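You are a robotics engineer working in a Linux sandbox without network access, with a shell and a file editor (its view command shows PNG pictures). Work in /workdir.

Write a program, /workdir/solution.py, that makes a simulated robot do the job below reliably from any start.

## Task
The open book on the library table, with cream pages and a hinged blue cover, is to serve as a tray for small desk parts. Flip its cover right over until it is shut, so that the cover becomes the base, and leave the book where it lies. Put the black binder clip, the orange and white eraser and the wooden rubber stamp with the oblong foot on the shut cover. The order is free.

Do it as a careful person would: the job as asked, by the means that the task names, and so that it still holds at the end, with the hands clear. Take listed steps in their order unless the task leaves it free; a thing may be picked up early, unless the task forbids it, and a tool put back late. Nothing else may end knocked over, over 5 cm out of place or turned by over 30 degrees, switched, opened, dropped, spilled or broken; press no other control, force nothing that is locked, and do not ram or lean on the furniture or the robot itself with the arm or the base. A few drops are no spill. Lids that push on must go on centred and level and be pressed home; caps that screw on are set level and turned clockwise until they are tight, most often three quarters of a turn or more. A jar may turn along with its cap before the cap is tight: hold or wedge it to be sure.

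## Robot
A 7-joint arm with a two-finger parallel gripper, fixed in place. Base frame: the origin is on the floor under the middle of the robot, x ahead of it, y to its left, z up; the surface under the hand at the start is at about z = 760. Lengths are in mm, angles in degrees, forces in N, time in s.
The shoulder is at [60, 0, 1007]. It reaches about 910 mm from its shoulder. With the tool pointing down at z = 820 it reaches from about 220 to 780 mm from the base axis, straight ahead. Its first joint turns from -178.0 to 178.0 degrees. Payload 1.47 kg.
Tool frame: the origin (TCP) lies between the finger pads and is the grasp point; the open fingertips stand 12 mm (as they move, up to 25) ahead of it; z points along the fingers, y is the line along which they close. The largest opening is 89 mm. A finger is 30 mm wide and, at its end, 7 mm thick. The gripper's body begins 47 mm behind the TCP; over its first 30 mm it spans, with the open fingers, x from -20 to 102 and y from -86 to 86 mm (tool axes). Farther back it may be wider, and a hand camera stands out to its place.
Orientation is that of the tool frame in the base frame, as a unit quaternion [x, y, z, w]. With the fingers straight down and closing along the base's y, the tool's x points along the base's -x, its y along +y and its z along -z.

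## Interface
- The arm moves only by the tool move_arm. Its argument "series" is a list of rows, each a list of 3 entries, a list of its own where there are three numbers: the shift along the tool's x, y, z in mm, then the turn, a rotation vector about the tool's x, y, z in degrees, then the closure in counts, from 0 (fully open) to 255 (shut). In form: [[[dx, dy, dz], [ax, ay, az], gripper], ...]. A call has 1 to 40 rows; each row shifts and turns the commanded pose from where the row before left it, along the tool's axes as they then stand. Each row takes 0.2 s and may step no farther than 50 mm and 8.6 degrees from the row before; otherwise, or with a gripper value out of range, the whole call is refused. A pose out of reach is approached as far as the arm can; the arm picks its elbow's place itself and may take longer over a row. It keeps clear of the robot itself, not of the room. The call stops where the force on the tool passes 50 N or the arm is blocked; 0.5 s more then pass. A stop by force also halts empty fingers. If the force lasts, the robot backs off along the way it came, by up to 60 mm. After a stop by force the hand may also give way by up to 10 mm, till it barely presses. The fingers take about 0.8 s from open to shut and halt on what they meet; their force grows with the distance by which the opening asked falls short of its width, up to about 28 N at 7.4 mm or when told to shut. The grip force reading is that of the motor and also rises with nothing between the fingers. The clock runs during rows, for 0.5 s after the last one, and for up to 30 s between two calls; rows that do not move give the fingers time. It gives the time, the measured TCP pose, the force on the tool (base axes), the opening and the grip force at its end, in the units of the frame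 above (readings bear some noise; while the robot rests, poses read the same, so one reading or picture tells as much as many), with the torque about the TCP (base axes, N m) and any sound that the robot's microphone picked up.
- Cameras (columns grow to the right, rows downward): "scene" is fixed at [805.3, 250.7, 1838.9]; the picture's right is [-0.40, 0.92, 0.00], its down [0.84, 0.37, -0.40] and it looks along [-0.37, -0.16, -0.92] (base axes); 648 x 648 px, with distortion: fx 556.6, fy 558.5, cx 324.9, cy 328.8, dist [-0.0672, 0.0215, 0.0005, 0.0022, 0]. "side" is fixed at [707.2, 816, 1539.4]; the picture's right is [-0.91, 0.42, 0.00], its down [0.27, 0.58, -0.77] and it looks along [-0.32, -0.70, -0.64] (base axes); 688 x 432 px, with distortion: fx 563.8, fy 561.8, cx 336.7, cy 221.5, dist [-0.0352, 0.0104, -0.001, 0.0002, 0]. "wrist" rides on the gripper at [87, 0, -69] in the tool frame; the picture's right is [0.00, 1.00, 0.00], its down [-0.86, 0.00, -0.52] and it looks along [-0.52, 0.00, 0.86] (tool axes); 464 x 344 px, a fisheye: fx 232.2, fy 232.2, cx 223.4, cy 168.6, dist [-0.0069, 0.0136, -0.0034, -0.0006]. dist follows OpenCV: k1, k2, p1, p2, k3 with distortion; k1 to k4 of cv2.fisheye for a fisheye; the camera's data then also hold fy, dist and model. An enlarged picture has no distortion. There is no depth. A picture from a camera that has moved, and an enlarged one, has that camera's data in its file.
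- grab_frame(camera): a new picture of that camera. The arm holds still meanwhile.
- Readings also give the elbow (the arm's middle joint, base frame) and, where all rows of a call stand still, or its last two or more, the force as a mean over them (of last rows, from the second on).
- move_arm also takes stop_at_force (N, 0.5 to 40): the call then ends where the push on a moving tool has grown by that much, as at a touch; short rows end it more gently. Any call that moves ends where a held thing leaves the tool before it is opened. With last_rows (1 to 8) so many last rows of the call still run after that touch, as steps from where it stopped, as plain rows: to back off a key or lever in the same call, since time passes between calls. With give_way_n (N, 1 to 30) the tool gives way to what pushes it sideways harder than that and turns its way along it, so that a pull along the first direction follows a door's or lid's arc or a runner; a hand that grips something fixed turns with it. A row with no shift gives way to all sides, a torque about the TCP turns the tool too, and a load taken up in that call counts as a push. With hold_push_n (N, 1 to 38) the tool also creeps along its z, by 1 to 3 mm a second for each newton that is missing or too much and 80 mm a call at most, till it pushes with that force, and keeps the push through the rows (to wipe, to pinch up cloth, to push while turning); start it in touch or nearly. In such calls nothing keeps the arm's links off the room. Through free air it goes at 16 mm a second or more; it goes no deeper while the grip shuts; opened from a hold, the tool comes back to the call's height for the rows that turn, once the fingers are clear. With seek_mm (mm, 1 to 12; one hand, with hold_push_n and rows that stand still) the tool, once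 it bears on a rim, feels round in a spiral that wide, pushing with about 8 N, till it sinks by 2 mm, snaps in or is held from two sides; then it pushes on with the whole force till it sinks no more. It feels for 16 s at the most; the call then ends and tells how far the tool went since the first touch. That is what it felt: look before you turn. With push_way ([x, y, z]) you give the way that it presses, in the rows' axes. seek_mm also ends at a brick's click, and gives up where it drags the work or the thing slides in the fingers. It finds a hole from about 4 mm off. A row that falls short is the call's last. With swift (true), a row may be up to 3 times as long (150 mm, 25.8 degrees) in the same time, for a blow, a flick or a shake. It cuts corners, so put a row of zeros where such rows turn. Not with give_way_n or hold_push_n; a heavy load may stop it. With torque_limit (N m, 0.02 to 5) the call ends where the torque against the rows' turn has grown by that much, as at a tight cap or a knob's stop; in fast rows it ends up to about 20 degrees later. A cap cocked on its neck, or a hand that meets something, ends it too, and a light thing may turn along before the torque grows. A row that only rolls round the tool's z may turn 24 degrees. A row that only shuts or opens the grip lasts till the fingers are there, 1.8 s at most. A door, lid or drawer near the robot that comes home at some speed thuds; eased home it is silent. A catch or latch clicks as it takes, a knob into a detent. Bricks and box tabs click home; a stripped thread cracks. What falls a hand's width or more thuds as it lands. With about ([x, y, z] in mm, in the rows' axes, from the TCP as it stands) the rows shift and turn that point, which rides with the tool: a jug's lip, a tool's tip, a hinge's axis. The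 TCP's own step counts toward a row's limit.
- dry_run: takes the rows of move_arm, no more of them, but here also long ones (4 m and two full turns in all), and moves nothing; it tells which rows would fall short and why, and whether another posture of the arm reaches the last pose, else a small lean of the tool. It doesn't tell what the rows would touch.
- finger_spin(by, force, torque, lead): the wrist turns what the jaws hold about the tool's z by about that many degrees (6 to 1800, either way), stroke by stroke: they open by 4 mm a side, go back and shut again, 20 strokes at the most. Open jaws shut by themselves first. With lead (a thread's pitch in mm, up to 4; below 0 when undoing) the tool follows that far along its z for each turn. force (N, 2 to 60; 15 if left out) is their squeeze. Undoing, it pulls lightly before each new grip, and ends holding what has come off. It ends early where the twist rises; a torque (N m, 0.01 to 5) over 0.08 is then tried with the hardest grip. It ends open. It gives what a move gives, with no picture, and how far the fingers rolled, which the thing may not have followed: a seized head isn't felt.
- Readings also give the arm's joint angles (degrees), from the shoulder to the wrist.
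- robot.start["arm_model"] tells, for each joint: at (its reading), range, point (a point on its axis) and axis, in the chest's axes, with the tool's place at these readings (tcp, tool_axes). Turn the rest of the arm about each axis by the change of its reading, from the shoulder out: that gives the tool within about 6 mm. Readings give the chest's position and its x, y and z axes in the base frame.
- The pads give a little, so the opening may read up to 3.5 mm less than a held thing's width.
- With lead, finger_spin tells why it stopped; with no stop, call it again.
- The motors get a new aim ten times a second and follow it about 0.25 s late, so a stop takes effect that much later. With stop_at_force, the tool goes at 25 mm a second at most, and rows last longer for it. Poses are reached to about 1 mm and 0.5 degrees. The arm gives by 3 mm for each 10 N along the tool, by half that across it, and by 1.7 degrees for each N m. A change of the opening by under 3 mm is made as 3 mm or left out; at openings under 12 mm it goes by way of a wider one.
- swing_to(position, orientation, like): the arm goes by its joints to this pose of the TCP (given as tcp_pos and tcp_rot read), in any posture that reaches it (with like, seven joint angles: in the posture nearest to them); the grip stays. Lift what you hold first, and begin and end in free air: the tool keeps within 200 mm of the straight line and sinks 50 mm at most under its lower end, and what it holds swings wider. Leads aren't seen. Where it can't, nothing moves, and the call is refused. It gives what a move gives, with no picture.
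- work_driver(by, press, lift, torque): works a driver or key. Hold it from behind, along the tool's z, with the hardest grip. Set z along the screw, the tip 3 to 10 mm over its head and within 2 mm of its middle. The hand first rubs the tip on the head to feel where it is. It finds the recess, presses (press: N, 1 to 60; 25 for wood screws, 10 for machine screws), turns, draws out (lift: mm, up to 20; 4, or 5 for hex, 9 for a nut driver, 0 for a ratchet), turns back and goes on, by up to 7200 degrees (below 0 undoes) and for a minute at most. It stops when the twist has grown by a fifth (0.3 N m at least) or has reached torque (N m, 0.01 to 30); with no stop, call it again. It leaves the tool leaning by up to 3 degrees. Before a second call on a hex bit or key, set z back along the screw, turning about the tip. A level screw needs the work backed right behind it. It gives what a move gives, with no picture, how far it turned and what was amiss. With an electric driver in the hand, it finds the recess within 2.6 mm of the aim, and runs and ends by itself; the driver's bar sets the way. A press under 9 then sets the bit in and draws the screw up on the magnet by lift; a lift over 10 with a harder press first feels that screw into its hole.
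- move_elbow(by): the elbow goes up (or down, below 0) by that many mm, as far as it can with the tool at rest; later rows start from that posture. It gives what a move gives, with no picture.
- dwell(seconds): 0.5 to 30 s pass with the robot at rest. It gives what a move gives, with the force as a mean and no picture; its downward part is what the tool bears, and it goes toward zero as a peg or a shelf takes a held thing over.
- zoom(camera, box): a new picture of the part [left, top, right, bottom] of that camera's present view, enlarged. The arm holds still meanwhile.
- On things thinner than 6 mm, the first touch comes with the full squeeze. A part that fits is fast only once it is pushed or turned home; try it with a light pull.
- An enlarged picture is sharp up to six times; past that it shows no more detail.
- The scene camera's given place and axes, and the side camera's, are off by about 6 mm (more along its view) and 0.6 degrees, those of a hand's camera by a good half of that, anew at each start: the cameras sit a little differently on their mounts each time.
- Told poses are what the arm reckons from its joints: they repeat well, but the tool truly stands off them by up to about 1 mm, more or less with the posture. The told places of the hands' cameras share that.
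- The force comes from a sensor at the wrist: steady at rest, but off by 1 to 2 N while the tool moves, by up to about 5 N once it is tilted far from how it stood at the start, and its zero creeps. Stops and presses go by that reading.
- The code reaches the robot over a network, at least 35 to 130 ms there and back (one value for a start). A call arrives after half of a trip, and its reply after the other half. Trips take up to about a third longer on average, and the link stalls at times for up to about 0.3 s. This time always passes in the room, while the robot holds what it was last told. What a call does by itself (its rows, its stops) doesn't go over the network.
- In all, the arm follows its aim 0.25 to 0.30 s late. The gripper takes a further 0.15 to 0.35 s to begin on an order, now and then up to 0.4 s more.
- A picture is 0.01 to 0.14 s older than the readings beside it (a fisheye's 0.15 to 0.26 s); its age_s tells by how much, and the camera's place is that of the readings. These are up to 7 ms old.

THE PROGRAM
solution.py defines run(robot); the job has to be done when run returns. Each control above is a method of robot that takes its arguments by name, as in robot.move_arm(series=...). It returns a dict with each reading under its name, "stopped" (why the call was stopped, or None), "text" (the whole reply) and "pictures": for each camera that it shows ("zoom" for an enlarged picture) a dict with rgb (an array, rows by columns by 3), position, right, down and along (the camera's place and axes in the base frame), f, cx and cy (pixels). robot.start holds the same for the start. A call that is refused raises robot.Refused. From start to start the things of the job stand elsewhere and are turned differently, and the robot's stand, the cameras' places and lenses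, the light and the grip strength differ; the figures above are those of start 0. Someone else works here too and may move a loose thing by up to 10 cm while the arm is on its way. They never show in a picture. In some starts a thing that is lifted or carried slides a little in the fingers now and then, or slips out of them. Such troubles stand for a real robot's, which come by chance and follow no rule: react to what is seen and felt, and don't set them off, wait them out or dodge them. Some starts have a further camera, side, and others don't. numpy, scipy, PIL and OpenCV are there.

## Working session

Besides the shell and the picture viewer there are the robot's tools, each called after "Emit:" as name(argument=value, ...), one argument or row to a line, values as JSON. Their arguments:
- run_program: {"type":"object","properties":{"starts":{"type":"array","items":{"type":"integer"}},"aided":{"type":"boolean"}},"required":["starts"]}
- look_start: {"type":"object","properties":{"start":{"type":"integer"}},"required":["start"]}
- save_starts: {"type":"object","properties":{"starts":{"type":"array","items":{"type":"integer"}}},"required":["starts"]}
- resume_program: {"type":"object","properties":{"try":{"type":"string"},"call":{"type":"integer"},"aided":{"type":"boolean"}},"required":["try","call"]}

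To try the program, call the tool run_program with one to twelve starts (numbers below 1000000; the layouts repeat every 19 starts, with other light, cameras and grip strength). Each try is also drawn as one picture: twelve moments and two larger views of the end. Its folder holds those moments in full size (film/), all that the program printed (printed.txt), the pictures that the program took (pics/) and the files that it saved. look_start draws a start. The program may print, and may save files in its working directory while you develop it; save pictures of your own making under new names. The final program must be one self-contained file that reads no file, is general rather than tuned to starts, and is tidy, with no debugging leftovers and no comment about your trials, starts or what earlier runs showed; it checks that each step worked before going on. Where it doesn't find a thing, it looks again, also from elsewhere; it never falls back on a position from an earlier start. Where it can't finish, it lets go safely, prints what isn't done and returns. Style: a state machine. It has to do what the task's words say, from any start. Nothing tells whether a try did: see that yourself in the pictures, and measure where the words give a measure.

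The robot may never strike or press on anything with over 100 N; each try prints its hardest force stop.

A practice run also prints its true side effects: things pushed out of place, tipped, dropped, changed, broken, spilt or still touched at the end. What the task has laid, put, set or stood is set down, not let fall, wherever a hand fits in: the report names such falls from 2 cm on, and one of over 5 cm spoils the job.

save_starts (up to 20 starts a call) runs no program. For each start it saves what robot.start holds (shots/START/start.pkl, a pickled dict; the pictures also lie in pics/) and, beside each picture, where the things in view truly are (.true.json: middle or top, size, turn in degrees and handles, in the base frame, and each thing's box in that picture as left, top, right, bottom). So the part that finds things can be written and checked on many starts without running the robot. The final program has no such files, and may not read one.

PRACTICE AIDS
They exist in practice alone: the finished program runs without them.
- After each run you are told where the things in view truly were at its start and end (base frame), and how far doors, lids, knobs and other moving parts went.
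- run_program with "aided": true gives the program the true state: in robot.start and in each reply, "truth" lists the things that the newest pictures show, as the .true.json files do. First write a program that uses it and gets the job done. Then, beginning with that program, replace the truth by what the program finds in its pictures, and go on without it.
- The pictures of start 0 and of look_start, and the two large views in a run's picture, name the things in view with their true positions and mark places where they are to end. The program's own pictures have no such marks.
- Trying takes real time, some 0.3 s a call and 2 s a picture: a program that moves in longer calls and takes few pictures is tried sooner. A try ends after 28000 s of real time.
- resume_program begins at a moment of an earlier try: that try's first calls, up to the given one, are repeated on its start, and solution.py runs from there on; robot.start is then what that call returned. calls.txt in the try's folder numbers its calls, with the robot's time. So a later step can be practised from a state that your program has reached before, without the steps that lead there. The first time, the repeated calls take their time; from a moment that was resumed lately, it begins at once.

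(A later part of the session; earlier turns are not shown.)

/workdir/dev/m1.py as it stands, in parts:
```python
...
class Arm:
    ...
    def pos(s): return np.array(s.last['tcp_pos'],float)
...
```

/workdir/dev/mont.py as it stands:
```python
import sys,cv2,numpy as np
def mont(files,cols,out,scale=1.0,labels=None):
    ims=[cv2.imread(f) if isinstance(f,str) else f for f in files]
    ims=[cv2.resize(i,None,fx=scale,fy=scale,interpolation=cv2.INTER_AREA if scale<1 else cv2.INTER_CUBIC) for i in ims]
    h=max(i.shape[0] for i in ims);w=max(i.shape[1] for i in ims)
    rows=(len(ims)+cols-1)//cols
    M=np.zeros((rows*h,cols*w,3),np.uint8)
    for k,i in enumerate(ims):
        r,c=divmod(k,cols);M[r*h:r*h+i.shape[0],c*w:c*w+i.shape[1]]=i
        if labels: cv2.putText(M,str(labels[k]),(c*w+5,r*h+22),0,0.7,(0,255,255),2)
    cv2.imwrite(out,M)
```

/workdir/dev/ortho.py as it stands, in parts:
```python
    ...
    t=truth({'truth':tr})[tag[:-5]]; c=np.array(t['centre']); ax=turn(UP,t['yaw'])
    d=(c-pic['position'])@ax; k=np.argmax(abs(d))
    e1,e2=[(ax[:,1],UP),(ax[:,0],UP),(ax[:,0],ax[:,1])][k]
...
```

View /workdir/dev/m.png

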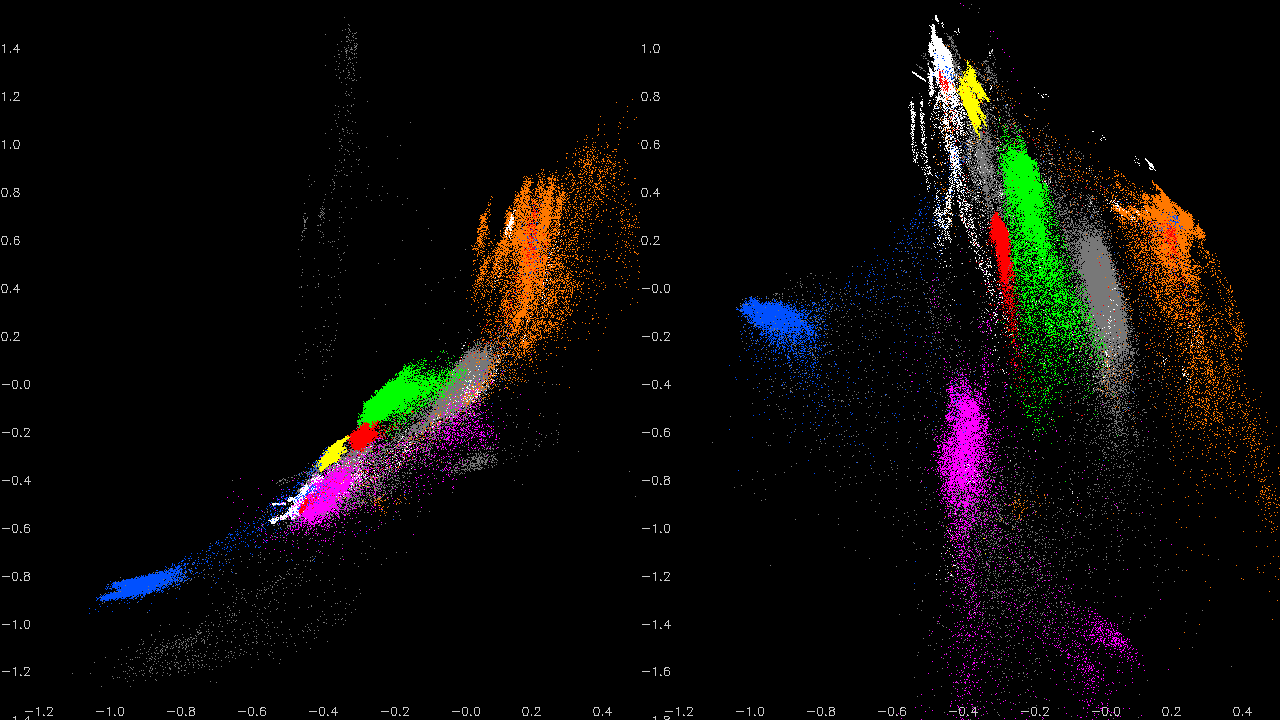

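```bash
mkdir -p /workdir/src; cd /workdir/src; cat > a_head.py <<'E'
"""Shut the cover of the open book, then set the eraser, the binder clip and the rubber stamp on it.

The cover is caged by its fore-edge between the fingers and carried over its hinge. The parts are
found by fitting their shapes to the colours in the pictures, gripped under the hand's camera and
lowered onto the cover until they touch. Job, at the end of this file, is the state machine.
Lengths are in mm, angles in degrees, forces in N.
"""
from dataclasses import dataclass
from itertools import product

import cv2
import numpy as np
from scipy.optimize import least_squares
from scipy.spatial.transform import Rotation

UP = np.array([0.0, 0.0, 1.0])
TABLE_Z = 760.0
SHOULDER = np.array([60.0, 0.0, 1007.0])
CAMERA_IN_TOOL = np.array([87.0, 0.0, -69.0])
WIDE_OPEN = 89.0
COVER_WIDTH, COVER_LENGTH, BOOK_THICKNESS = 135.0, 200.0, 26.0


# ---------------------------------------------------------------- geometry

def unit(v):
    return np.asarray(v, float) / np.linalg.norm(v)


def turn(axis, degrees):
    return Rotation.from_rotvec(unit(axis) * degrees, degrees=True).as_matrix()


def frame(z, x):
    """Axes (as columns) with this z, and with x as near to the given one as it can be."""
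    z = unit(z)
    y = unit(np.cross(z, x))
    return np.column_stack([np.cross(y, z), y, z])


def angle_between(a, b):
    return np.degrees(np.arccos(np.clip(unit(a) @ unit(b), -1, 1)))


def shortest_turn(a, b):
    """The smallest rotation that takes direction a to direction b."""
    axis = np.cross(a, b)
    if np.linalg.norm(axis) < 1e-6:
        axis = [1.0, 0.0, 0.0]
    return turn(axis, angle_between(a, b))


def ramp(x, zero, one):
    return np.clip((x - zero) / (one - zero), 0, 1)


def corners(xs, ys, zs):
    return np.array(list(product(xs, ys, zs)), float)


def turned_profile(*radius_height):
    """Points on a body of revolution about z."""
    angles = np.radians(np.arange(0, 360, 20))
    return np.array([(r * np.cos(a), r * np.sin(a), z) for r, z in radius_height for a in angles])


@dataclass
class Pose:
    """A place and its axes (as columns), in the base frame."""
    pos: np.ndarray
    rot: np.ndarray

    @property
    def z(self):
        return self.rot[:, 2]

    def apply(self, points):
        return np.asarray(points, float) @ self.rot.T + self.pos

    def local(self, points):
        return (np.asarray(points, float) - self.pos) @ self.rot

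    def shifted(self, by):
        return Pose(self.pos + by, self.rot)

    def inverse(self):
        return Pose(-self.pos @ self.rot, self.rot.T)

    def __matmul__(self, other):
        return Pose(self.apply(other.pos), self.rot @ other.rot)


E
cat > b_parts.py <<'E'
# ---------------------------------------------------------------- the parts

@dataclass
class Grip:
    """Where the pads meet a part (in the part's frame), the line they close along, and its width."""
    point: tuple
    axis: tuple
    width: float
    cost: float = 0.0


@dataclass
class Part:
    """A part in its own frame: it stands the right way up on z = 0, with its long side along x."""
    name: str
    pieces: list        # (colour, corner points) of each convex piece
    lines: list         # thin wires or print: (points along it, the way it faces or None)
    rests: dict         # name -> (the part's direction that points up, the next rest toward "upright")
    grips: list
    slot: float         # its place along the cover, from the middle toward the lower end

    @property
    def points(self):
        return np.vstack([p for _, p in self.pieces] + [p for p, _ in self.lines])

    @property
    def middle(self):
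        points = self.points
        return (points.min(0) + points.max(0)) / 2

    def resting(self, rest, surface, x, y, yaw):
        """Its pose when it rests on the surface with its middle over (x, y) of that surface."""
        rot = turn(UP, yaw) @ shortest_turn(self.rests[rest][0], UP)
        middle = rot @ self.middle
        height = -(self.points @ rot[2]).min()
        return surface @ Pose(np.array([x - middle[0], y - middle[1], height]), rot)


def clip_section(*x_height):
    return np.array([(x, y, z) for x, z in x_height for y in (-16, 16)], float)


CLIP_WIRE = np.array([(-3, 12, 6), (1, 5.5, 6), (22, 6.5, 2), (26, 3, 1),
                      (26, -3, 1), (22, -6.5, 2), (1, -5.5, 6), (-3, -12, 6)], float)
ERASER = Part(
    "eraser",
    pieces=[("orange", corners((-30, 9), (-11, 11), (0, 12))),
            ("white", corners((9, 31), (-10.5, 10.5), (0.5, 11.5)))],
    lines=[],
    rests={"upright": ((0, 0, 1), None),
           "left side": ((0, 1, 0), "upright"), "right side": ((0, -1, 0), "upright"),
           "sleeve end": ((1, 0, 0), "upright"), "bare end": ((-1, 0, 0), "upright")},
    grips=[Grip((0, 0, 6), (0, 1, 0), 22), Grip((0, 0, 6), (1, 0, 0), 62, cost=14)],
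    slot=-52.0)
CLIP = Part(
    "binder clip",
    pieces=[("black", clip_section((-26.5, 0), (-24.5, 16), (-3.5, 7), (-3.5, 4)))],
    lines=[(CLIP_WIRE, None)],
    rests={"upright": ((0, 0, 1), None),
           "back": ((0.993, 0, -0.122), "upright"), "upside down": ((0.242, 0, -0.970), "back"),
           "left end": ((0, 1, 0), "back"), "right end": ((0, -1, 0), "back")},
    grips=[Grip((-15, 0, 7), (0, 1, 0), 32), Grip((-18, 0, 7), (0.122, 0, 0.993), 16, cost=20)],
    slot=52.0)
STAMP = Part(
    "rubber stamp",
    pieces=[("wood", np.vstack([corners((-31, 31), (-13, 13), (4, 15.5)),
                                corners((-29, 29), (-15, 15), (4, 15.5)),
                                corners((-29, 29), (-13, 13), (3, 17))])),
            ("wood", turned_profile((8.7, 17), (7.3, 33))),
            ("wood", turned_profile((7.3, 33), (13, 50), (15.7, 58), (15.5, 65), (13, 70.5), (0, 78))),
            ("red", corners((-29, 29), (-13, 13), (0, 3)))],
    lines=[],
    rests={"upright": ((0, 0, 1), None),
           "long side": ((0, 1, 0.02), "upright"), "short side": ((0.954, 0, -0.3), "upright")},
    grips=[Grip((0, 0, 61), tuple(turn(UP, a)[:, 1]), 31, cost=abs(a) / 15) for a in range(-75, 91, 15)],
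    slot=0.0)
PARTS = (ERASER, CLIP, STAMP)


E
cat > c_see.py <<'E'
# ---------------------------------------------------------------- seeing

def colour_features(rgb):
    """Redness, yellowness and brightness of each pixel, as logarithms."""
    log = np.log(cv2.GaussianBlur(rgb.astype(np.float32), (0, 0), 0.8) + 6)
    return np.dstack([log[..., 0] - log[..., 1], log[..., 1] - log[..., 2], log[..., 1]])


def table_colour(rgb):
    """The colour features of the wooden top, the reddest large area; None if too little of it shows."""
    pixels = colour_features(rgb)[::3, ::3].reshape(-1, 3)
    pixels = pixels[pixels[:, 2] > 3.7]
    if len(pixels) < 500:
        return None
    colour = np.median(pixels[pixels[:, 0] >= np.percentile(pixels[:, 0], 80)], axis=0)
    for _ in range(4):
        alike = (np.abs(pixels - colour) < (0.09, 0.15, 0.6)).all(1)
        if alike.mean() < 0.08:
            return None
        colour = np.median(pixels[alike], axis=0)
    return colour if colour[0] > 0.25 and colour[1] > 0.25 else None


def colour_map(features, colour):
    """How well each pixel (0 to 1) shows the colour; the features are relative to the table's."""
    red, yellow, bright = features[..., 0], features[..., 1], features[..., 2]
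    tint = yellow - red
    if colour == "table":
        tests = [ramp(red, -0.2, -0.1), ramp(red, 0.2, 0.1), ramp(tint, -0.25, -0.15), ramp(yellow, 0.3, 0.2)]
    elif colour == "orange":
        tests = [ramp(red, -0.05, 0.05), ramp(yellow + red + 0.3 * np.minimum(bright, 0.2), 0.2, 0.4)]
    elif colour == "white":
        tests = [ramp(red, -0.2, -0.35), ramp(red, -0.72, -0.62), ramp(yellow, -0.2, -0.38), ramp(bright, -0.2, 0.2)]
    elif colour == "black":
        tests = [ramp(bright, 0.0, -0.3), ramp(yellow, -0.05, -0.25), ramp(red, -0.7, -0.58),
                 ramp(red + 0.25 * bright, -0.2, -0.36)]
    elif colour == "wood":
        tests = [ramp(tint, 0.02, 0.1), ramp(red, -0.02, -0.1), ramp(red, -0.4, -0.32),
                 ramp(yellow, 0.4, 0.2), ramp(yellow, -0.28, -0.18)]
    elif colour == "red":
        tests = [ramp(red, 0.0, 0.15), ramp(tint, -0.15, -0.35)]
    elif colour == "cream":
        tests = [ramp(red, -0.2, -0.3), ramp(bright, 0.35, 0.6), ramp(yellow, 0.1, -0.05), ramp(tint, -0.08, 0.0)]
    elif colour == "brown":
        tests = [ramp(red, -0.14, -0.22), ramp(red, -0.46, -0.38), ramp(bright, 0.6, 0.4),
                 ramp(bright, -0.7, -0.4), ramp(tint, -0.06, 0.0)]
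    elif colour == "cover":
        tests = [ramp(red, -0.45, -0.7), ramp(tint, -0.17, -0.07), ramp(yellow, -0.4, -0.6)]
    else:
        tests = [ramp(red, -0.45, -0.6), ramp(tint, -0.1, -0.2)]
    return np.minimum.reduce(tests).astype(np.float32)


class View:
    """A picture with its camera. Pixels that show the robot's own hand count as unseen."""

    def __init__(self, picture, table, hand=()):
        self.picture, self.table = picture, table
        self.eye = np.array(picture["position"], float)
        self.features = (colour_features(picture["rgb"]) - table).astype(np.float32)
        self.seen = np.ones(self.features.shape[:2], np.float32)
        for piece in hand:
            cv2.fillConvexPoly(self.seen, cv2.convexHull(self.project(piece).astype(np.int32)), 0)
        if picture.get("model") == "fisheye":
            self.seen[cv2.erode(picture["rgb"].max(2), np.ones((5, 5))) < 3] = 0

    def project(self, points):
        """Pixels (column, row) of points in the base frame."""
        pic = self.picture
        c = (np.asarray(points, float) - self.eye) @ np.array([pic["right"], pic["down"], pic["along"]]).T
        k = pic.get("dist")
        if pic.get("model") == "fisheye":
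            r = np.hypot(c[..., 0], c[..., 1]) + 1e-9
            t = np.arctan2(r, c[..., 2])
            gain = t * (1 + k[0] * t**2 + k[1] * t**4 + k[2] * t**6 + k[3] * t**8) / r
            x, y = c[..., 0] * gain, c[..., 1] * gain
        else:
            depth = np.maximum(c[..., 2], 5.0)
            x, y = c[..., 0] / depth, c[..., 1] / depth
            if k is not None:
                r2 = np.minimum(x * x + y * y, 2.0)
                gain = 1 + k[0] * r2 + k[1] * r2**2 + k[4] * r2**3
                x, y = (x * gain + 2 * k[2] * x * y + k[3] * (r2 + 2 * x * x),
                        y * gain + k[2] * (r2 + 2 * y * y) + 2 * k[3] * x * y)
        return np.stack([pic["cx"] + pic["f"] * x, pic["cy"] + pic.get("fy", pic["f"]) * y], -1)

    def box_around(self, points):
        """The part of the picture that holds the points, or None if they lie outside it."""
        pixels = self.project(points)
        size = self.seen.shape[::-1]
        low, high = np.clip(pixels.min(0), 0, size), np.clip(pixels.max(0), 0, size)
        return [int(v) for v in (*low, *high)] if (high - low).min() > 20 else None

    def sample(self, points):
        """Colour features at a grid of points, and whether each is seen."""
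        pixels = self.project(points).astype(np.float32)
        return (cv2.remap(self.features, pixels, None, cv2.INTER_LINEAR),
                cv2.remap(self.seen, pixels, None, cv2.INTER_NEAREST))


class Sheet:
    """What a view shows on a square of a plane, redrawn at so many mm a pixel."""

    def __init__(self, view, plane, radius, scale):
        self.view, self.plane, self.scale, self.half = view, plane, scale, int(radius / scale)
        steps = np.arange(-self.half, self.half + 1) * scale
        x, y = np.meshgrid(steps, steps)
        self.points = plane.apply(np.dstack([x, y, np.zeros_like(x)]))
        self.features, self.seen = view.sample(self.points)
        self.eye = plane.local(view.eye)

    def colour(self, name):
        return colour_map(self.features, name) * self.seen

    def pixels(self, points):
        """Where the camera's rays through these points cross the sheet."""
        rays = self.plane.local(points) - self.eye
        return (self.eye[:2] - rays[:, :2] * (self.eye[2] / rays[:, 2:])) / self.scale + self.half


def fill(image, pixels, value):
    cv2.fillConvexPoly(image, cv2.convexHull(np.rint(pixels * 8).astype(np.int32)), value, shift=3)


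def meet(eye, point, surface, height=0.0):
    """Where the ray from the eye through the point passes at this height over the surface."""
    a, b = surface.local(eye), surface.local(point)
    return surface.apply(a + (b - a) * (a[2] - height) / (a[2] - b[2]))


def level(point):
    return Pose(np.asarray(point, float), np.eye(3))


# A cover's frame has its origin in the middle of the face that is up, x from the hinge to the
# fore-edge and z up. The patterns list (colour, x range, y range, weight) in that frame.
HALF_W, HALF_L = COVER_WIDTH / 2, COVER_LENGTH / 2
OPEN_PATTERN = [("cream", (-HALF_W, HALF_W), (-HALF_L, HALF_L), 0.6),
                ("cream", (-3 * HALF_W, -HALF_W), (-HALF_L, -15), 0.3),
                ("brown", (-3 * HALF_W, -HALF_W), (15, HALF_L), 0.1),
                ("cream", (-3 * HALF_W, -HALF_W), (15, HALF_L), -0.3),
                ("cream", (HALF_W + 5, HALF_W + 25), (-HALF_L, HALF_L), -0.15),
                ("cream", (-3 * HALF_W, HALF_W), (-HALF_L - 25, -HALF_L - 5), -0.15),
                ("cream", (-HALF_W, HALF_W), (HALF_L + 5, HALF_L + 25), -0.15)]
SHUT_PATTERN = [("cover", (-HALF_W, HALF_W), (-HALF_L, HALF_L), 1.6),
                ("cover", (-HALF_W - 15, HALF_W + 15), (-HALF_L - 15, HALF_L + 15), -0.86)]


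def match_cover(view, pattern, planes, radius):
    """The best place and turn of the pattern on any of the planes, as (score, pose)."""
    scale, half = 5.0, 50
    best = (-1.0, None)
    for plane in planes:
        sheet = Sheet(view, plane, radius + half * scale, scale)
        maps = {colour: sheet.colour(colour) for colour, *_ in pattern}
        for yaw in range(0, 360, 8):
            rot = turn(UP, yaw)
            kernels = {colour: np.zeros((2 * half + 1,) * 2, np.float32) for colour in maps}
            for colour, xs, ys, weight in pattern:
                area = np.zeros_like(kernels[colour])
                fill(area, (corners(xs, ys, [0]) @ rot.T)[:, :2] / scale + half, 1)
                kernels[colour] += area * weight / area.sum()
            score = sum(cv2.matchTemplate(maps[c], kernels[c], cv2.TM_CCORR) for c in maps)
            _, top, _, (col, row) = cv2.minMaxLoc(score)
            if top > best[0]:
                best = (top, Pose(sheet.points[row + half, col + half], plane.rot @ rot))
    return best


def fit_cover(view, colour, guess):
    """Fit the cover's outline to the edges of the colour; returns (share of edge found, pose)."""
    t = np.linspace(-0.9, 0.9, 25)
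    one, zero = np.ones_like(t), np.zeros_like(t)
    outline = np.vstack([np.column_stack(side) for s in (-1, 1) for side in
                         ((s * HALF_W * one, t * HALF_L, zero), (t * HALF_W, s * HALF_L * one, zero))])
    outward = np.vstack([np.column_stack(side) for s in (-1, 1) for side in
                         ((s * one, zero, zero), (zero, s * one, zero))])

    def changed(pose, change):
        return pose @ Pose(change[:3], Rotation.from_rotvec(change[3:] / 100).as_matrix())

    def misses(change, pose, edge, which):
        pose = changed(pose, change)
        eye, rays = pose.local(view.eye), (edge - view.eye) @ pose.rot
        on_cover = eye - rays * (eye[2] / rays[:, 2:])
        return np.r_[((on_cover - outline[which]) * outward[which]).sum(1), 0.01 * change]

    pose = guess
    for reach in (25, 15, 8, 4, 3):
        steps = np.arange(-reach - 3, reach + 3, 0.25)
        points = pose.apply(outline[:, None] + steps[None, :, None] * outward[:, None])
        features, seen = view.sample(points)
        inside = colour_map(features, colour)
        drop = cv2.filter2D(inside, -1, np.array([[1] * 6 + [0] + [-1] * 6], np.float32) / 6)
        drop *= cv2.erode(seen, np.ones((1, 15))) * (np.abs(steps) <= reach)
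        at = (drop * (1 - 0.3 * np.abs(steps) / reach)).argmax(1)
        which = np.flatnonzero(drop[np.arange(len(at)), at] > 0.4)
        if len(which) < 20:
            return 0.0, guess
        edge = points[which, at[which]]
        result = least_squares(misses, np.zeros(6), loss="cauchy", f_scale=reach / 8, args=(pose, edge, which))
        pose = changed(pose, result.x)
    return (np.abs(result.fun[:-6]) < 1.2).sum() / len(outline), pose


@dataclass
class Sighting:
    """A part's fitted pose. Gain (mm2) compares fits in one view; quality (0 to 1) judges a fit."""
    part: Part
    rest: str
    surface: Pose
    pose: Pose
    gain: float
    quality: float

    @property
    def middle(self):
        return self.pose.apply(self.part.middle)


class Silhouette:
    """Compares a part's outline, in any pose, with the colours that a view shows round a point."""

    def __init__(self, view, part, point, radius, scale):
        self.part = part
        sight = point - view.eye
        self.sheet = Sheet(view, Pose(point, frame(sight, np.cross(sight, [0.6, 0.8, 0.1]))), radius, scale)
        self.colours = sorted({colour for colour, _ in part.pieces})
        self.maps = [self.sheet.colour(colour) for colour in self.colours]
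        self.votes = [2 * m - 0.8 * self.sheet.seen for m in self.maps]
        bright = np.ascontiguousarray(self.sheet.features[..., 2])
        disc = cv2.getStructuringElement(cv2.MORPH_ELLIPSE, (2 * int(2 / scale) + 3,) * 2)
        thin = cv2.morphologyEx(bright, cv2.MORPH_CLOSE, disc) - cv2.morphologyEx(bright, cv2.MORPH_OPEN, disc)
        self.votes.append(((2 * ramp(thin, 0.1, 0.4) - 0.6) * self.sheet.seen).astype(np.float32))

    def draw(self, pose):
        """An image that holds, for each pixel, the number of the vote map that it takes (from 1)."""
        image = np.zeros(self.sheet.seen.shape, np.uint8)
        eye = pose.local(self.sheet.view.eye)
        for points, facing in self.part.lines:
            if facing is None or (eye - points[0]) @ facing > 0:
                pixels = np.rint(self.sheet.pixels(pose.apply(points)) * 8).astype(np.int32)
                cv2.polylines(image, [pixels], False, len(self.votes), max(1, int(1.6 / self.sheet.scale)), shift=3)
        for colour, points in sorted(self.part.pieces, key=lambda p: -np.linalg.norm(p[1].mean(0) - eye)):
            fill(image, self.sheet.pixels(pose.apply(points)), self.colours.index(colour) + 1)
        return image

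    def gain(self, pose):
        image = self.draw(pose)
        return float(sum(v[image == k + 1].sum() for k, v in enumerate(self.votes))) * self.sheet.scale**2

    def best_shift(self, pose):
        """The gain at the best shift of the outline within the sheet, and where the middle then shows."""
        image = self.draw(pose)
        x, y, w, h = cv2.boundingRect(image)
        image = image[y:y + h, x:x + w]
        gains = sum(cv2.matchTemplate(v, (image == k + 1).astype(np.float32), cv2.TM_CCORR)
                    for k, v in enumerate(self.votes) if (image == k + 1).any())
        _, top, _, (col, row) = cv2.minMaxLoc(gains)
        middle = self.sheet.pixels(pose.apply([self.part.middle]))[0] + (col - x, row - y)
        return top, self.sheet.plane.apply(np.r_[(middle - self.sheet.half) * self.sheet.scale, 0])

    def quality(self, pose):
        """Overlap of the outline with its colours, less what spills round it; unseen pixels count half."""
        image = self.draw(pose)
        body = (image > 0) & (image <= len(self.maps))
        size = 2 * int(10 / self.sheet.scale) + 1
        around = (cv2.dilate(image, np.ones((size, size))) > 0) & (image == 0)
        hit = sum(m[image == k + 1].sum() for k, m in enumerate(self.maps))
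        spill = self.maps[self.colours.index(self.part.pieces[0][0])][around].sum()
        return float(hit / ((0.5 + 0.5 * self.sheet.seen[body]).sum() + spill + 1))


def climb(score, start, steps, rounds):
    """Pattern search for the highest score."""
    best, top = np.array(start, float), score(start)
    for change in np.array(steps) / 2.0 ** np.arange(rounds)[:, None]:
        for _ in range(8):
            before = top
            for move in np.vstack([np.diag(change), -np.diag(change)]):
                value = score(best + move)
                if value > top:
                    best, top = best + move, value
            if top == before:
                break
    return best, top


def fit_part(view, part, surface, near, rests, radius=75.0, scale=0.5):
    """Sightings of the part near a point on the surface, one for each way of resting, the best first."""
    coarse = Silhouette(view, part, near, radius, max(scale, 1.25))
    x, y, _ = surface.local(near)
    guesses = []
    for rest in rests:
        shifts = []
        for yaw in range(0, 360, 15):
            pose = part.resting(rest, surface, x, y, yaw)
            gain, shown = coarse.best_shift(pose)
            middle = meet(view.eye, shown, surface, surface.local(pose.apply(part.middle))[2])
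            shifts.append((gain, yaw, middle))
        shifts.sort(key=lambda s: -s[0])
        other_way = next(s for s in shifts if abs((s[1] - shifts[0][1] + 180) % 360 - 180) > 50)
        guesses += [(rest, *shifts[0][1:]), (rest, *other_way[1:])]
    fine = Silhouette(view, part, near, radius, scale)
    found = {}
    for rest, yaw, middle in guesses:
        state, gain = climb(lambda s: fine.gain(part.resting(rest, surface, *s)),
                            [*surface.local(middle)[:2], yaw], (2.0, 2.0, 6.0), 3)
        if rest not in found or gain > found[rest].gain:
            pose = part.resting(rest, surface, *state)
            found[rest] = Sighting(part, rest, surface, pose, gain, fine.quality(pose))
    return sorted(found.values(), key=lambda s: -s.gain)


def spot_part(view, part, surface, rests, centre, radius, count=4):
    """Likely sightings of the part within the radius of a point, the best first."""
    plane = Pose(meet(centre + surface.z, centre, surface, 10.0), surface.rot)
    sheet = Sheet(view, plane, radius, 2.5)
    colour = sheet.colour(part.pieces[0][0])
    blobs = cv2.GaussianBlur(colour, (0, 0), 3.5) - 1.5 * cv2.GaussianBlur(colour, (0, 0), 14)
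    blobs[np.linalg.norm((sheet.points - SHOULDER)[..., :2], axis=2) > 900] = 0
    found = []
    for _ in range(count):
        _, top, _, (col, row) = cv2.minMaxLoc(blobs)
        if top < 0.08:
            break
        cv2.circle(blobs, (col, row), 18, 0, -1)
        fits = fit_part(view, part, surface, sheet.points[row, col], rests, scale=1.25)
        found.append(fits[0])
    return sorted(found, key=lambda s: -s.quality)


E
cat > d_hand.py <<'E'
# ---------------------------------------------------------------- the hand

def fingertip(opening):
    """How far the fingertips stand ahead of the TCP; the fingers swing on links 55 mm long."""
    return np.sqrt(55.0**2 - (opening / 2 - 9) ** 2) - 30


def hand_pieces(opening):
    """Convex pieces of the hand in the tool's frame: fingers, knuckles and body."""
    tip, inner = fingertip(opening), opening / 2
    pieces = [np.vstack([corners((-20, 30), (-52, 52), [-47]), corners((-38, 38), (-52, 52), [-150])])]
    for s in (-1, 1):
        pieces.append(np.vstack([corners((-15, 15), (s * inner, s * (inner + 7)), [tip]),
                                 corners((-15, 15), (s * inner, s * (inner + 14)), (tip - 11, tip - 45))]))
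        pieces.append(np.vstack([corners((-14, 14), (s * inner, s * (inner + 17)), [tip - 38]),
                                 corners((-12, 12), [s * (54 + 0.37 * opening)], [-42 - 0.3 * opening]),
                                 corners((-12, 12), (s * inner / 2, s * 52), [-60])]))
    return pieces


E
cat > ../dev/tlib.py <<'E'
import pickle,glob,json,sys,time
sys.path.insert(0,'/workdir/dev')
exec(''.join(open(f).read() for f in sorted(glob.glob('/workdir/src/[a-d]_*.py'))))
from mont import mont
TABLE=level([0,0,760.])
def TR(tr): return {x['name']:x for x in tr}
def logs(pat):
    for d in sorted(glob.glob(pat)):
        ref=None
        for tag,pic,tr,o,p,R in pickle.load(open(d,'rb')):
            if 'zoom' not in tag:
                r=table_colour(pic['rgb'])
                if r is not None: ref=r
                else: print('noref',d,tag)
            yield d.split('/')[-2],tag,(lambda pic=pic,ref=ref,o=o,p=p,R=R,tag=tag: View(pic,ref,[] if tag=='scene' else [Pose(p,R).apply(x) for x in hand_pieces(o)])),TR(tr)
def cover_truth(T):
    c=T['book cover']; P=np.array(c['pivot']); v=-unit(c['axis']); d=np.array(c['handles'][0])-P; d=unit(d-v*(d@v))
    n=np.cross(d,v); n*=np.sign(n[2]); return Pose(np.array(c['centre'],float),frame(n,d))
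def overlay(view,s,size=220,rad=60):
    sil=Silhouette(view,s.part,s.middle,rad,2*rad/size)
    pix=view.project(sil.sheet.points).astype(np.float32)
    im=cv2.remap(view.picture['rgb'][...,::-1].copy(),pix,None,1)
    d=sil.draw(s.pose); im[cv2.morphologyEx(d,cv2.MORPH_GRADIENT,np.ones((2,2)))>0]=(0,255,0)
    m=(np.max(sil.maps,0)*255).astype(np.uint8); m=np.dstack([m,m,m]); m[sil.sheet.seen==0]=(90,0,0)
    return np.hstack([im,m])[:, :][::-1]
E
cat > ../dev/t1.py <<'E'
from tlib import *
for d,tag,mk,T in logs('/workdir/runs/0*/log.pkl'):
    if tag not in('open zoom','shut zoom','end zoom') or 'book cover' not in T: continue
    v=mk(); t=cover_truth(T); op=T['book cover']['now']>90; t0=time.time()
    if op and tag!='open zoom': continue
    sc,g=match_cover(v,OPEN_PATTERN if op else SHUT_PATTERN,[level([*t.pos[:2],z]) for z in (790,820,850,880,910)],100)
    q,p=fit_cover(v,'cream' if op else 'cover',g)
    print(d,tag[:4],f'{sc:.2f} {g.pos[2]:.0f} q{q:.2f}',np.round(t.local(p.pos),1),np.round(Rotation.from_matrix(t.rot.T@p.rot).as_euler('xyz',degrees=True),1),f'{time.time()-t0:.1f}s')
E
cd ../dev; python3 t1.py
```

```text
005_start5 open 0.89 880 q1.00 [-0.   2.1 -2.5] [0.1 0.4 0. ] 0.4s
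005_start5 shut 0.90 880 q0.92 [-0.5 -2.5 -5.2] [-1.  -1.3 -0.3] 0.2s
005_start5 shut 0.83 880 q0.93 [-0.7 -2.4 -5.3] [-1.1 -1.3 -0.4] 0.2s
005_start5 shut 0.81 880 q0.92 [-0.4 -2.5 -5.2] [-0.9 -1.2 -0.3] 0.2s
005_start5 end  0.72 880 q0.92 [-0.6 -2.1 -5.3] [-1.1 -1.3 -0.3] 0.2s
006_start1 open 0.91 850 q1.00 [-0.5 -2.  -6.6] [-0.3  1.  -0.1] 0.4s
006_start2 open 0.91 880 q0.98 [3.5 1.4 0.9] [-0.5  0.   0.3] 0.4s
006_start2 shut 0.91 880 q0.92 [-5.5 -0.9 -0.4] [-0.9 -1.2 -0.1] 0.2s
006_start2 shut 0.85 880 q0.92 [-7.   1.8  1.6] [-0.2 -1.3  0.1] 0.2s
006_start2 shut 0.82 880 q0.92 [-5.5 -0.7 -0.6] [-1.1 -1.  -0.1] 0.2s
006_start2 end  0.72 880 q0.92 [-4.6 -0.9 -0.7] [-0.7 -1.1 -0.3] 0.2s
006_start3 open 0.91 880 q0.99 [ 2.1  1.1 -0.7] [-0.   0.5 -0.2] 0.4s
006_start4 open 0.91 880 q1.00 [ 1.8 -4.6  1.7] [-0.5  0.3 -0.2] 0.4s
noref /workdir/runs/006_start4/log.pkl in
006_start4 shut 0.93 880 q0.92 [-3.4  3.8  1.6] [-0.9 -1.  -0.5] 0.2s
006_start4 shut 0.93 880 q0.93 [-3.3  4.6  2.7] [-0.9 -1.1 -0.4] 0.2s
006_start4 shut 0.86 880 q0.92 [-2.4  3.8  1.6] [-0.9 -0.9 -0.6] 0.2s
006_start4 shut 0.84 880 q0.92 [-2.6  4.2  2.5] [-0.9 -1.  -0.6] 0.2s
006_start4 end  0.74 880 q0.92 [-2.2  4.   3.1] [-0.7 -1.  -0.5] 0.2s
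006_start6 open 0.92 880 q1.00 [-1.5  1.8  4.4] [-0.6  0.7 -0.2] 0.4s
006_start6 shut 0.92 880 q0.91 [-1.3 -2.7  1.7] [-0.1 -0.8 -0.2] 0.2s
006_start6 shut 0.85 880 q0.92 [-1.6 -2.6  2. ] [-0.2 -0.8 -0.2] 0.2s
006_start6 shut 0.82 880 q0.91 [-1.8 -2.7  1. ] [-0.3 -0.7 -0.2] 0.2s
006_start6 end  0.72 880 q0.91 [-1.3 -3.1  1.7] [-0.  -0.8 -0.2] 0.2s
006_start7 open 0.91 880 q1.00 [ 0.9 -0.7  3. ] [-0.   0.2 -0.1] 0.4s
006_start7 shut 0.93 880 q0.93 [-2.9  1.1  3.2] [-1.3 -1.2 -0.5] 0.2s
006_start7 shut 0.93 880 q0.92 [-2.3  0.2  3.6] [-1.3 -1.1 -0.5] 0.2s
006_start7 shut 0.85 880 q0.92 [-2.4  0.6  3.2] [-1.3 -1.1 -0.6] 0.2s
006_start7 shut 0.83 880 q0.93 [-1.7  0.7  2.7] [-1.1 -0.9 -0.6] 0.2s
006_start7 end  0.73 880 q0.93 [-2.5  0.9  2.9] [  1.2   1.  179.4] 0.2s
006_start8 open 0.93 880 q1.00 [0.7 2.5 8.9] [0.  0.3 0. ] 0.4s
006_start9 open 0.92 880 q1.00 [ 4.6 -0.4  3. ] [-0.6  0.1  0.1] 0.4s
006_start9 shut 0.93 880 q0.92 [-5.2  0.6  1.4] [-0.5 -0.8  0. ] 0.2s
006_start9 shut 0.85 880 q0.92 [-4.5  1.5  1. ] [-0.7 -0.6  0. ] 0.2s
006_start9 shut 0.84 880 q0.92 [-5.7  0.6  1.2] [-0.7 -0.6 -0.1] 0.2s
006_start9 end  0.72 880 q0.92 [-3.7  0.1  0.9] [-0.4 -0.9 -0.1] 0.2s
noref /workdir/runs/008_start13/log.pkl binder clip
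010_start21 open 0.91 850 q1.00 [ 7.6  1.3 -3.8] [-0.8  0.  -0.2] 0.4s
010_start22 open 0.91 850 q1.00 [ 1.  -3.  -6.9] [-0.2  0.5 -0.1] 0.4s
010_start23 open 0.91 850 q1.00 [ 0.3  1.9 -7.6] [ 0.   0.6 -0.1] 0.4s
010_start25 open 0.75 880 q1.00 [-0.1 -0.1  2.4] [-0.2  0.4 -0.1] 0.4s
010_start29 open 0.90 880 q1.00 [ 1.   1.  -0.7] [-0.5  0.5 -0.2] 0.4s
010_start32 open 0.91 880 q0.95 [ 4.1 -2.6  2.4] [-0.1 -0.1 -0.1] 0.4s
```

```bash
cd /workdir
cd dev; cat > t2.py <<'E'
from tlib import *
ims=[]
for d in ['006_start2','006_start8','006_start1']:
    L=pickle.load(open(f'../runs/{d}/log.pkl','rb'))
    F=[l for l in L if l[0].startswith('hover') and 'zoom' not in l[0]]
    tag,pic,tr,o,p,R=F[0]
    im=np.max([l[1]['rgb'] for l in F[:1]],0)[...,::-1]; im=(255*(im/255.)**.6).astype(np.uint8)
    s=5; im=cv2.resize(im,None,fx=s,fy=s,interpolation=cv2.INTER_CUBIC)
    v=View(pic,np.zeros(3))
    for x in hand_pieces(o):
        cv2.polylines(im,[cv2.convexHull(((v.project(Pose(p,R).apply(x))+.5)*s).astype(np.int32))],True,(0,255,0),1)
    ims.append(np.hstack([im[195*s:300*s,70*s:160*s],im[195*s:300*s,290*s:380*s]]))
mont(ims[:2],2,'m.png')
E
python3 t2.py
```

```text
(no output)
```

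View /workdir/dev/m.png

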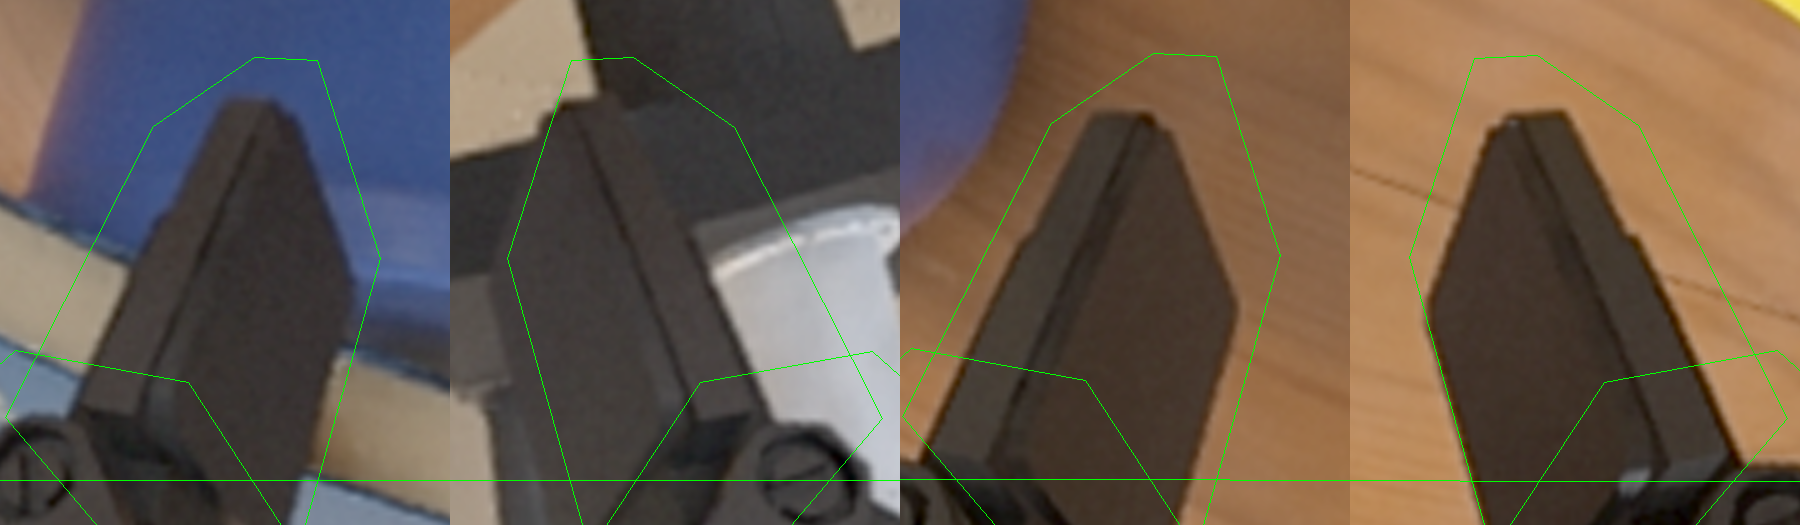

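```bash
cd /workdir/dev; cat > t2.py <<'E'
from tlib import *
def pads(o):
    t=fingertip(o)
    return [np.array([(x,s*y,t-z) for y in(o/2,o/2+6.5) for x,z in((-12,0),(12,0),(-15,3),(15,3),(-15,38),(15,38))]) for s in(-1,1)]
def calib(pics,tool,o):
    pic=dict(pics[0]); v=View(pic,np.zeros(3))
    lum=np.max([np.log(p['rgb'].max(2)+6.) for p in pics],0).astype(np.float32)
    S=4; lum=cv2.resize(lum,None,fx=S,fy=S,interpolation=cv2.INTER_LINEAR)
    def draw(sh):
        m=np.zeros(lum.shape,np.uint8)
        for x in pads(o): fill(m,(v.project(tool.apply(x-sh))+.5)*S-.5,1)
        return m>0
    m=draw(np.zeros(3)); dark=np.percentile(lum[m],25)
    votes=1-2*ramp(lum-dark,.2,.7); cut=int(v.project(tool.apply([15,o/2,-20]))[1]*S); votes[cut:]=0
    x,y,w,h=cv2.boundingRect(m.astype(np.uint8)); roi=np.s_[y-30*S:cut,x-25*S:x+w+25*S]
    sh,top=climb(lambda s:float(votes[roi][draw(s)[roi]].sum()),np.zeros(3),(3,3,3),5)
    m=draw(sh)[roi]; return sh,top/m.sum(),(votes[roi]>0).sum()/m.sum()
E=[]
for d in sorted(glob.glob('../runs/0*/log.pkl')):
    L=pickle.load(open(d,'rb'))
    if L[0][0]!='open': continue
    F=[l for l in L if 'zoom' not in l[0] and l[0]!='scene' and l[3]>88]
    tag,pic,tr,o,p,R=F[0]; tool=Pose(p,R); t0=time.time()
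    sh,q,q2=calib([l[1] for l in F[:6]],tool,88.8)
    v=View(L[1][1],table_colour(pic['rgb'])); t=cover_truth(TR(L[1][2])); _,f=fit_cover(v,'cream',t)
    e=(t.pos-f.pos)@R; E.append(np.r_[e,e-sh]); print(d[8:19],np.round(sh,1),np.round(e,1),np.round(e-sh,1),round(q,2),round(q2,2),round(time.time()-t0,1))
print(np.round(np.mean(E,0),1),np.round(np.std(E,0),1))
E
python3 t2.py
```

```text
005_start5/ [-0.4  0.8  0.8] [ 3.  -0.1 -1.5] [ 3.4 -0.8 -2.3] 0.85 0.97 0.1
006_start1/ [4.5 3.  4.7] [ 0.8 -0.9 -6.8] [ -3.7  -3.9 -11.5] 0.48 1.0 0.1
006_start2/ [2.2 3.  3. ] [1.2 3.5 1.3] [-1.   0.5 -1.7] 0.67 0.9 0.1
006_start3/ [4.7 4.7 1.3] [ 1.1  2.2 -0.4] [-3.6 -2.5 -1.7] 0.6 0.96 0.1Traceback (most recent call last):
  File "/workdir/dev/t2.py", line 24, in <module>
    sh,q,q2=calib([l[1] for l in F[:6]],tool,88.8)
            ~~~~~^^^^^^^^^^^^^^^^^^^^^^^^^^^^^^^^^
  File "/workdir/dev/t2.py", line 7, in calib
    lum=np.max([np.log(p['rgb'].max(2)+6.) for p in pics],0).astype(np.float32)
        ~~~~~~^^^^^^^^^^^^^^^^^^^^^^^^^^^^^^^^^^^^^^^^^^^^^^
    return _wrapreduction(a, np.maximum, 'max', axis, None, out,
                          keepdims=keepdims, initial=initial, where=where)
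    return ufunc.reduce(obj, axis, dtype, out, **passkwargs)
           ~~~~~~~~~~~~^^^^^^^^^^^^^^^^^^^^^^^^^^^^^^^^^^^^^
ValueError: setting an array element with a sequence. The requested array has an inhomogeneous shape after 1 dimensions. The detected shape was (6,) + inhomogeneous part.
```

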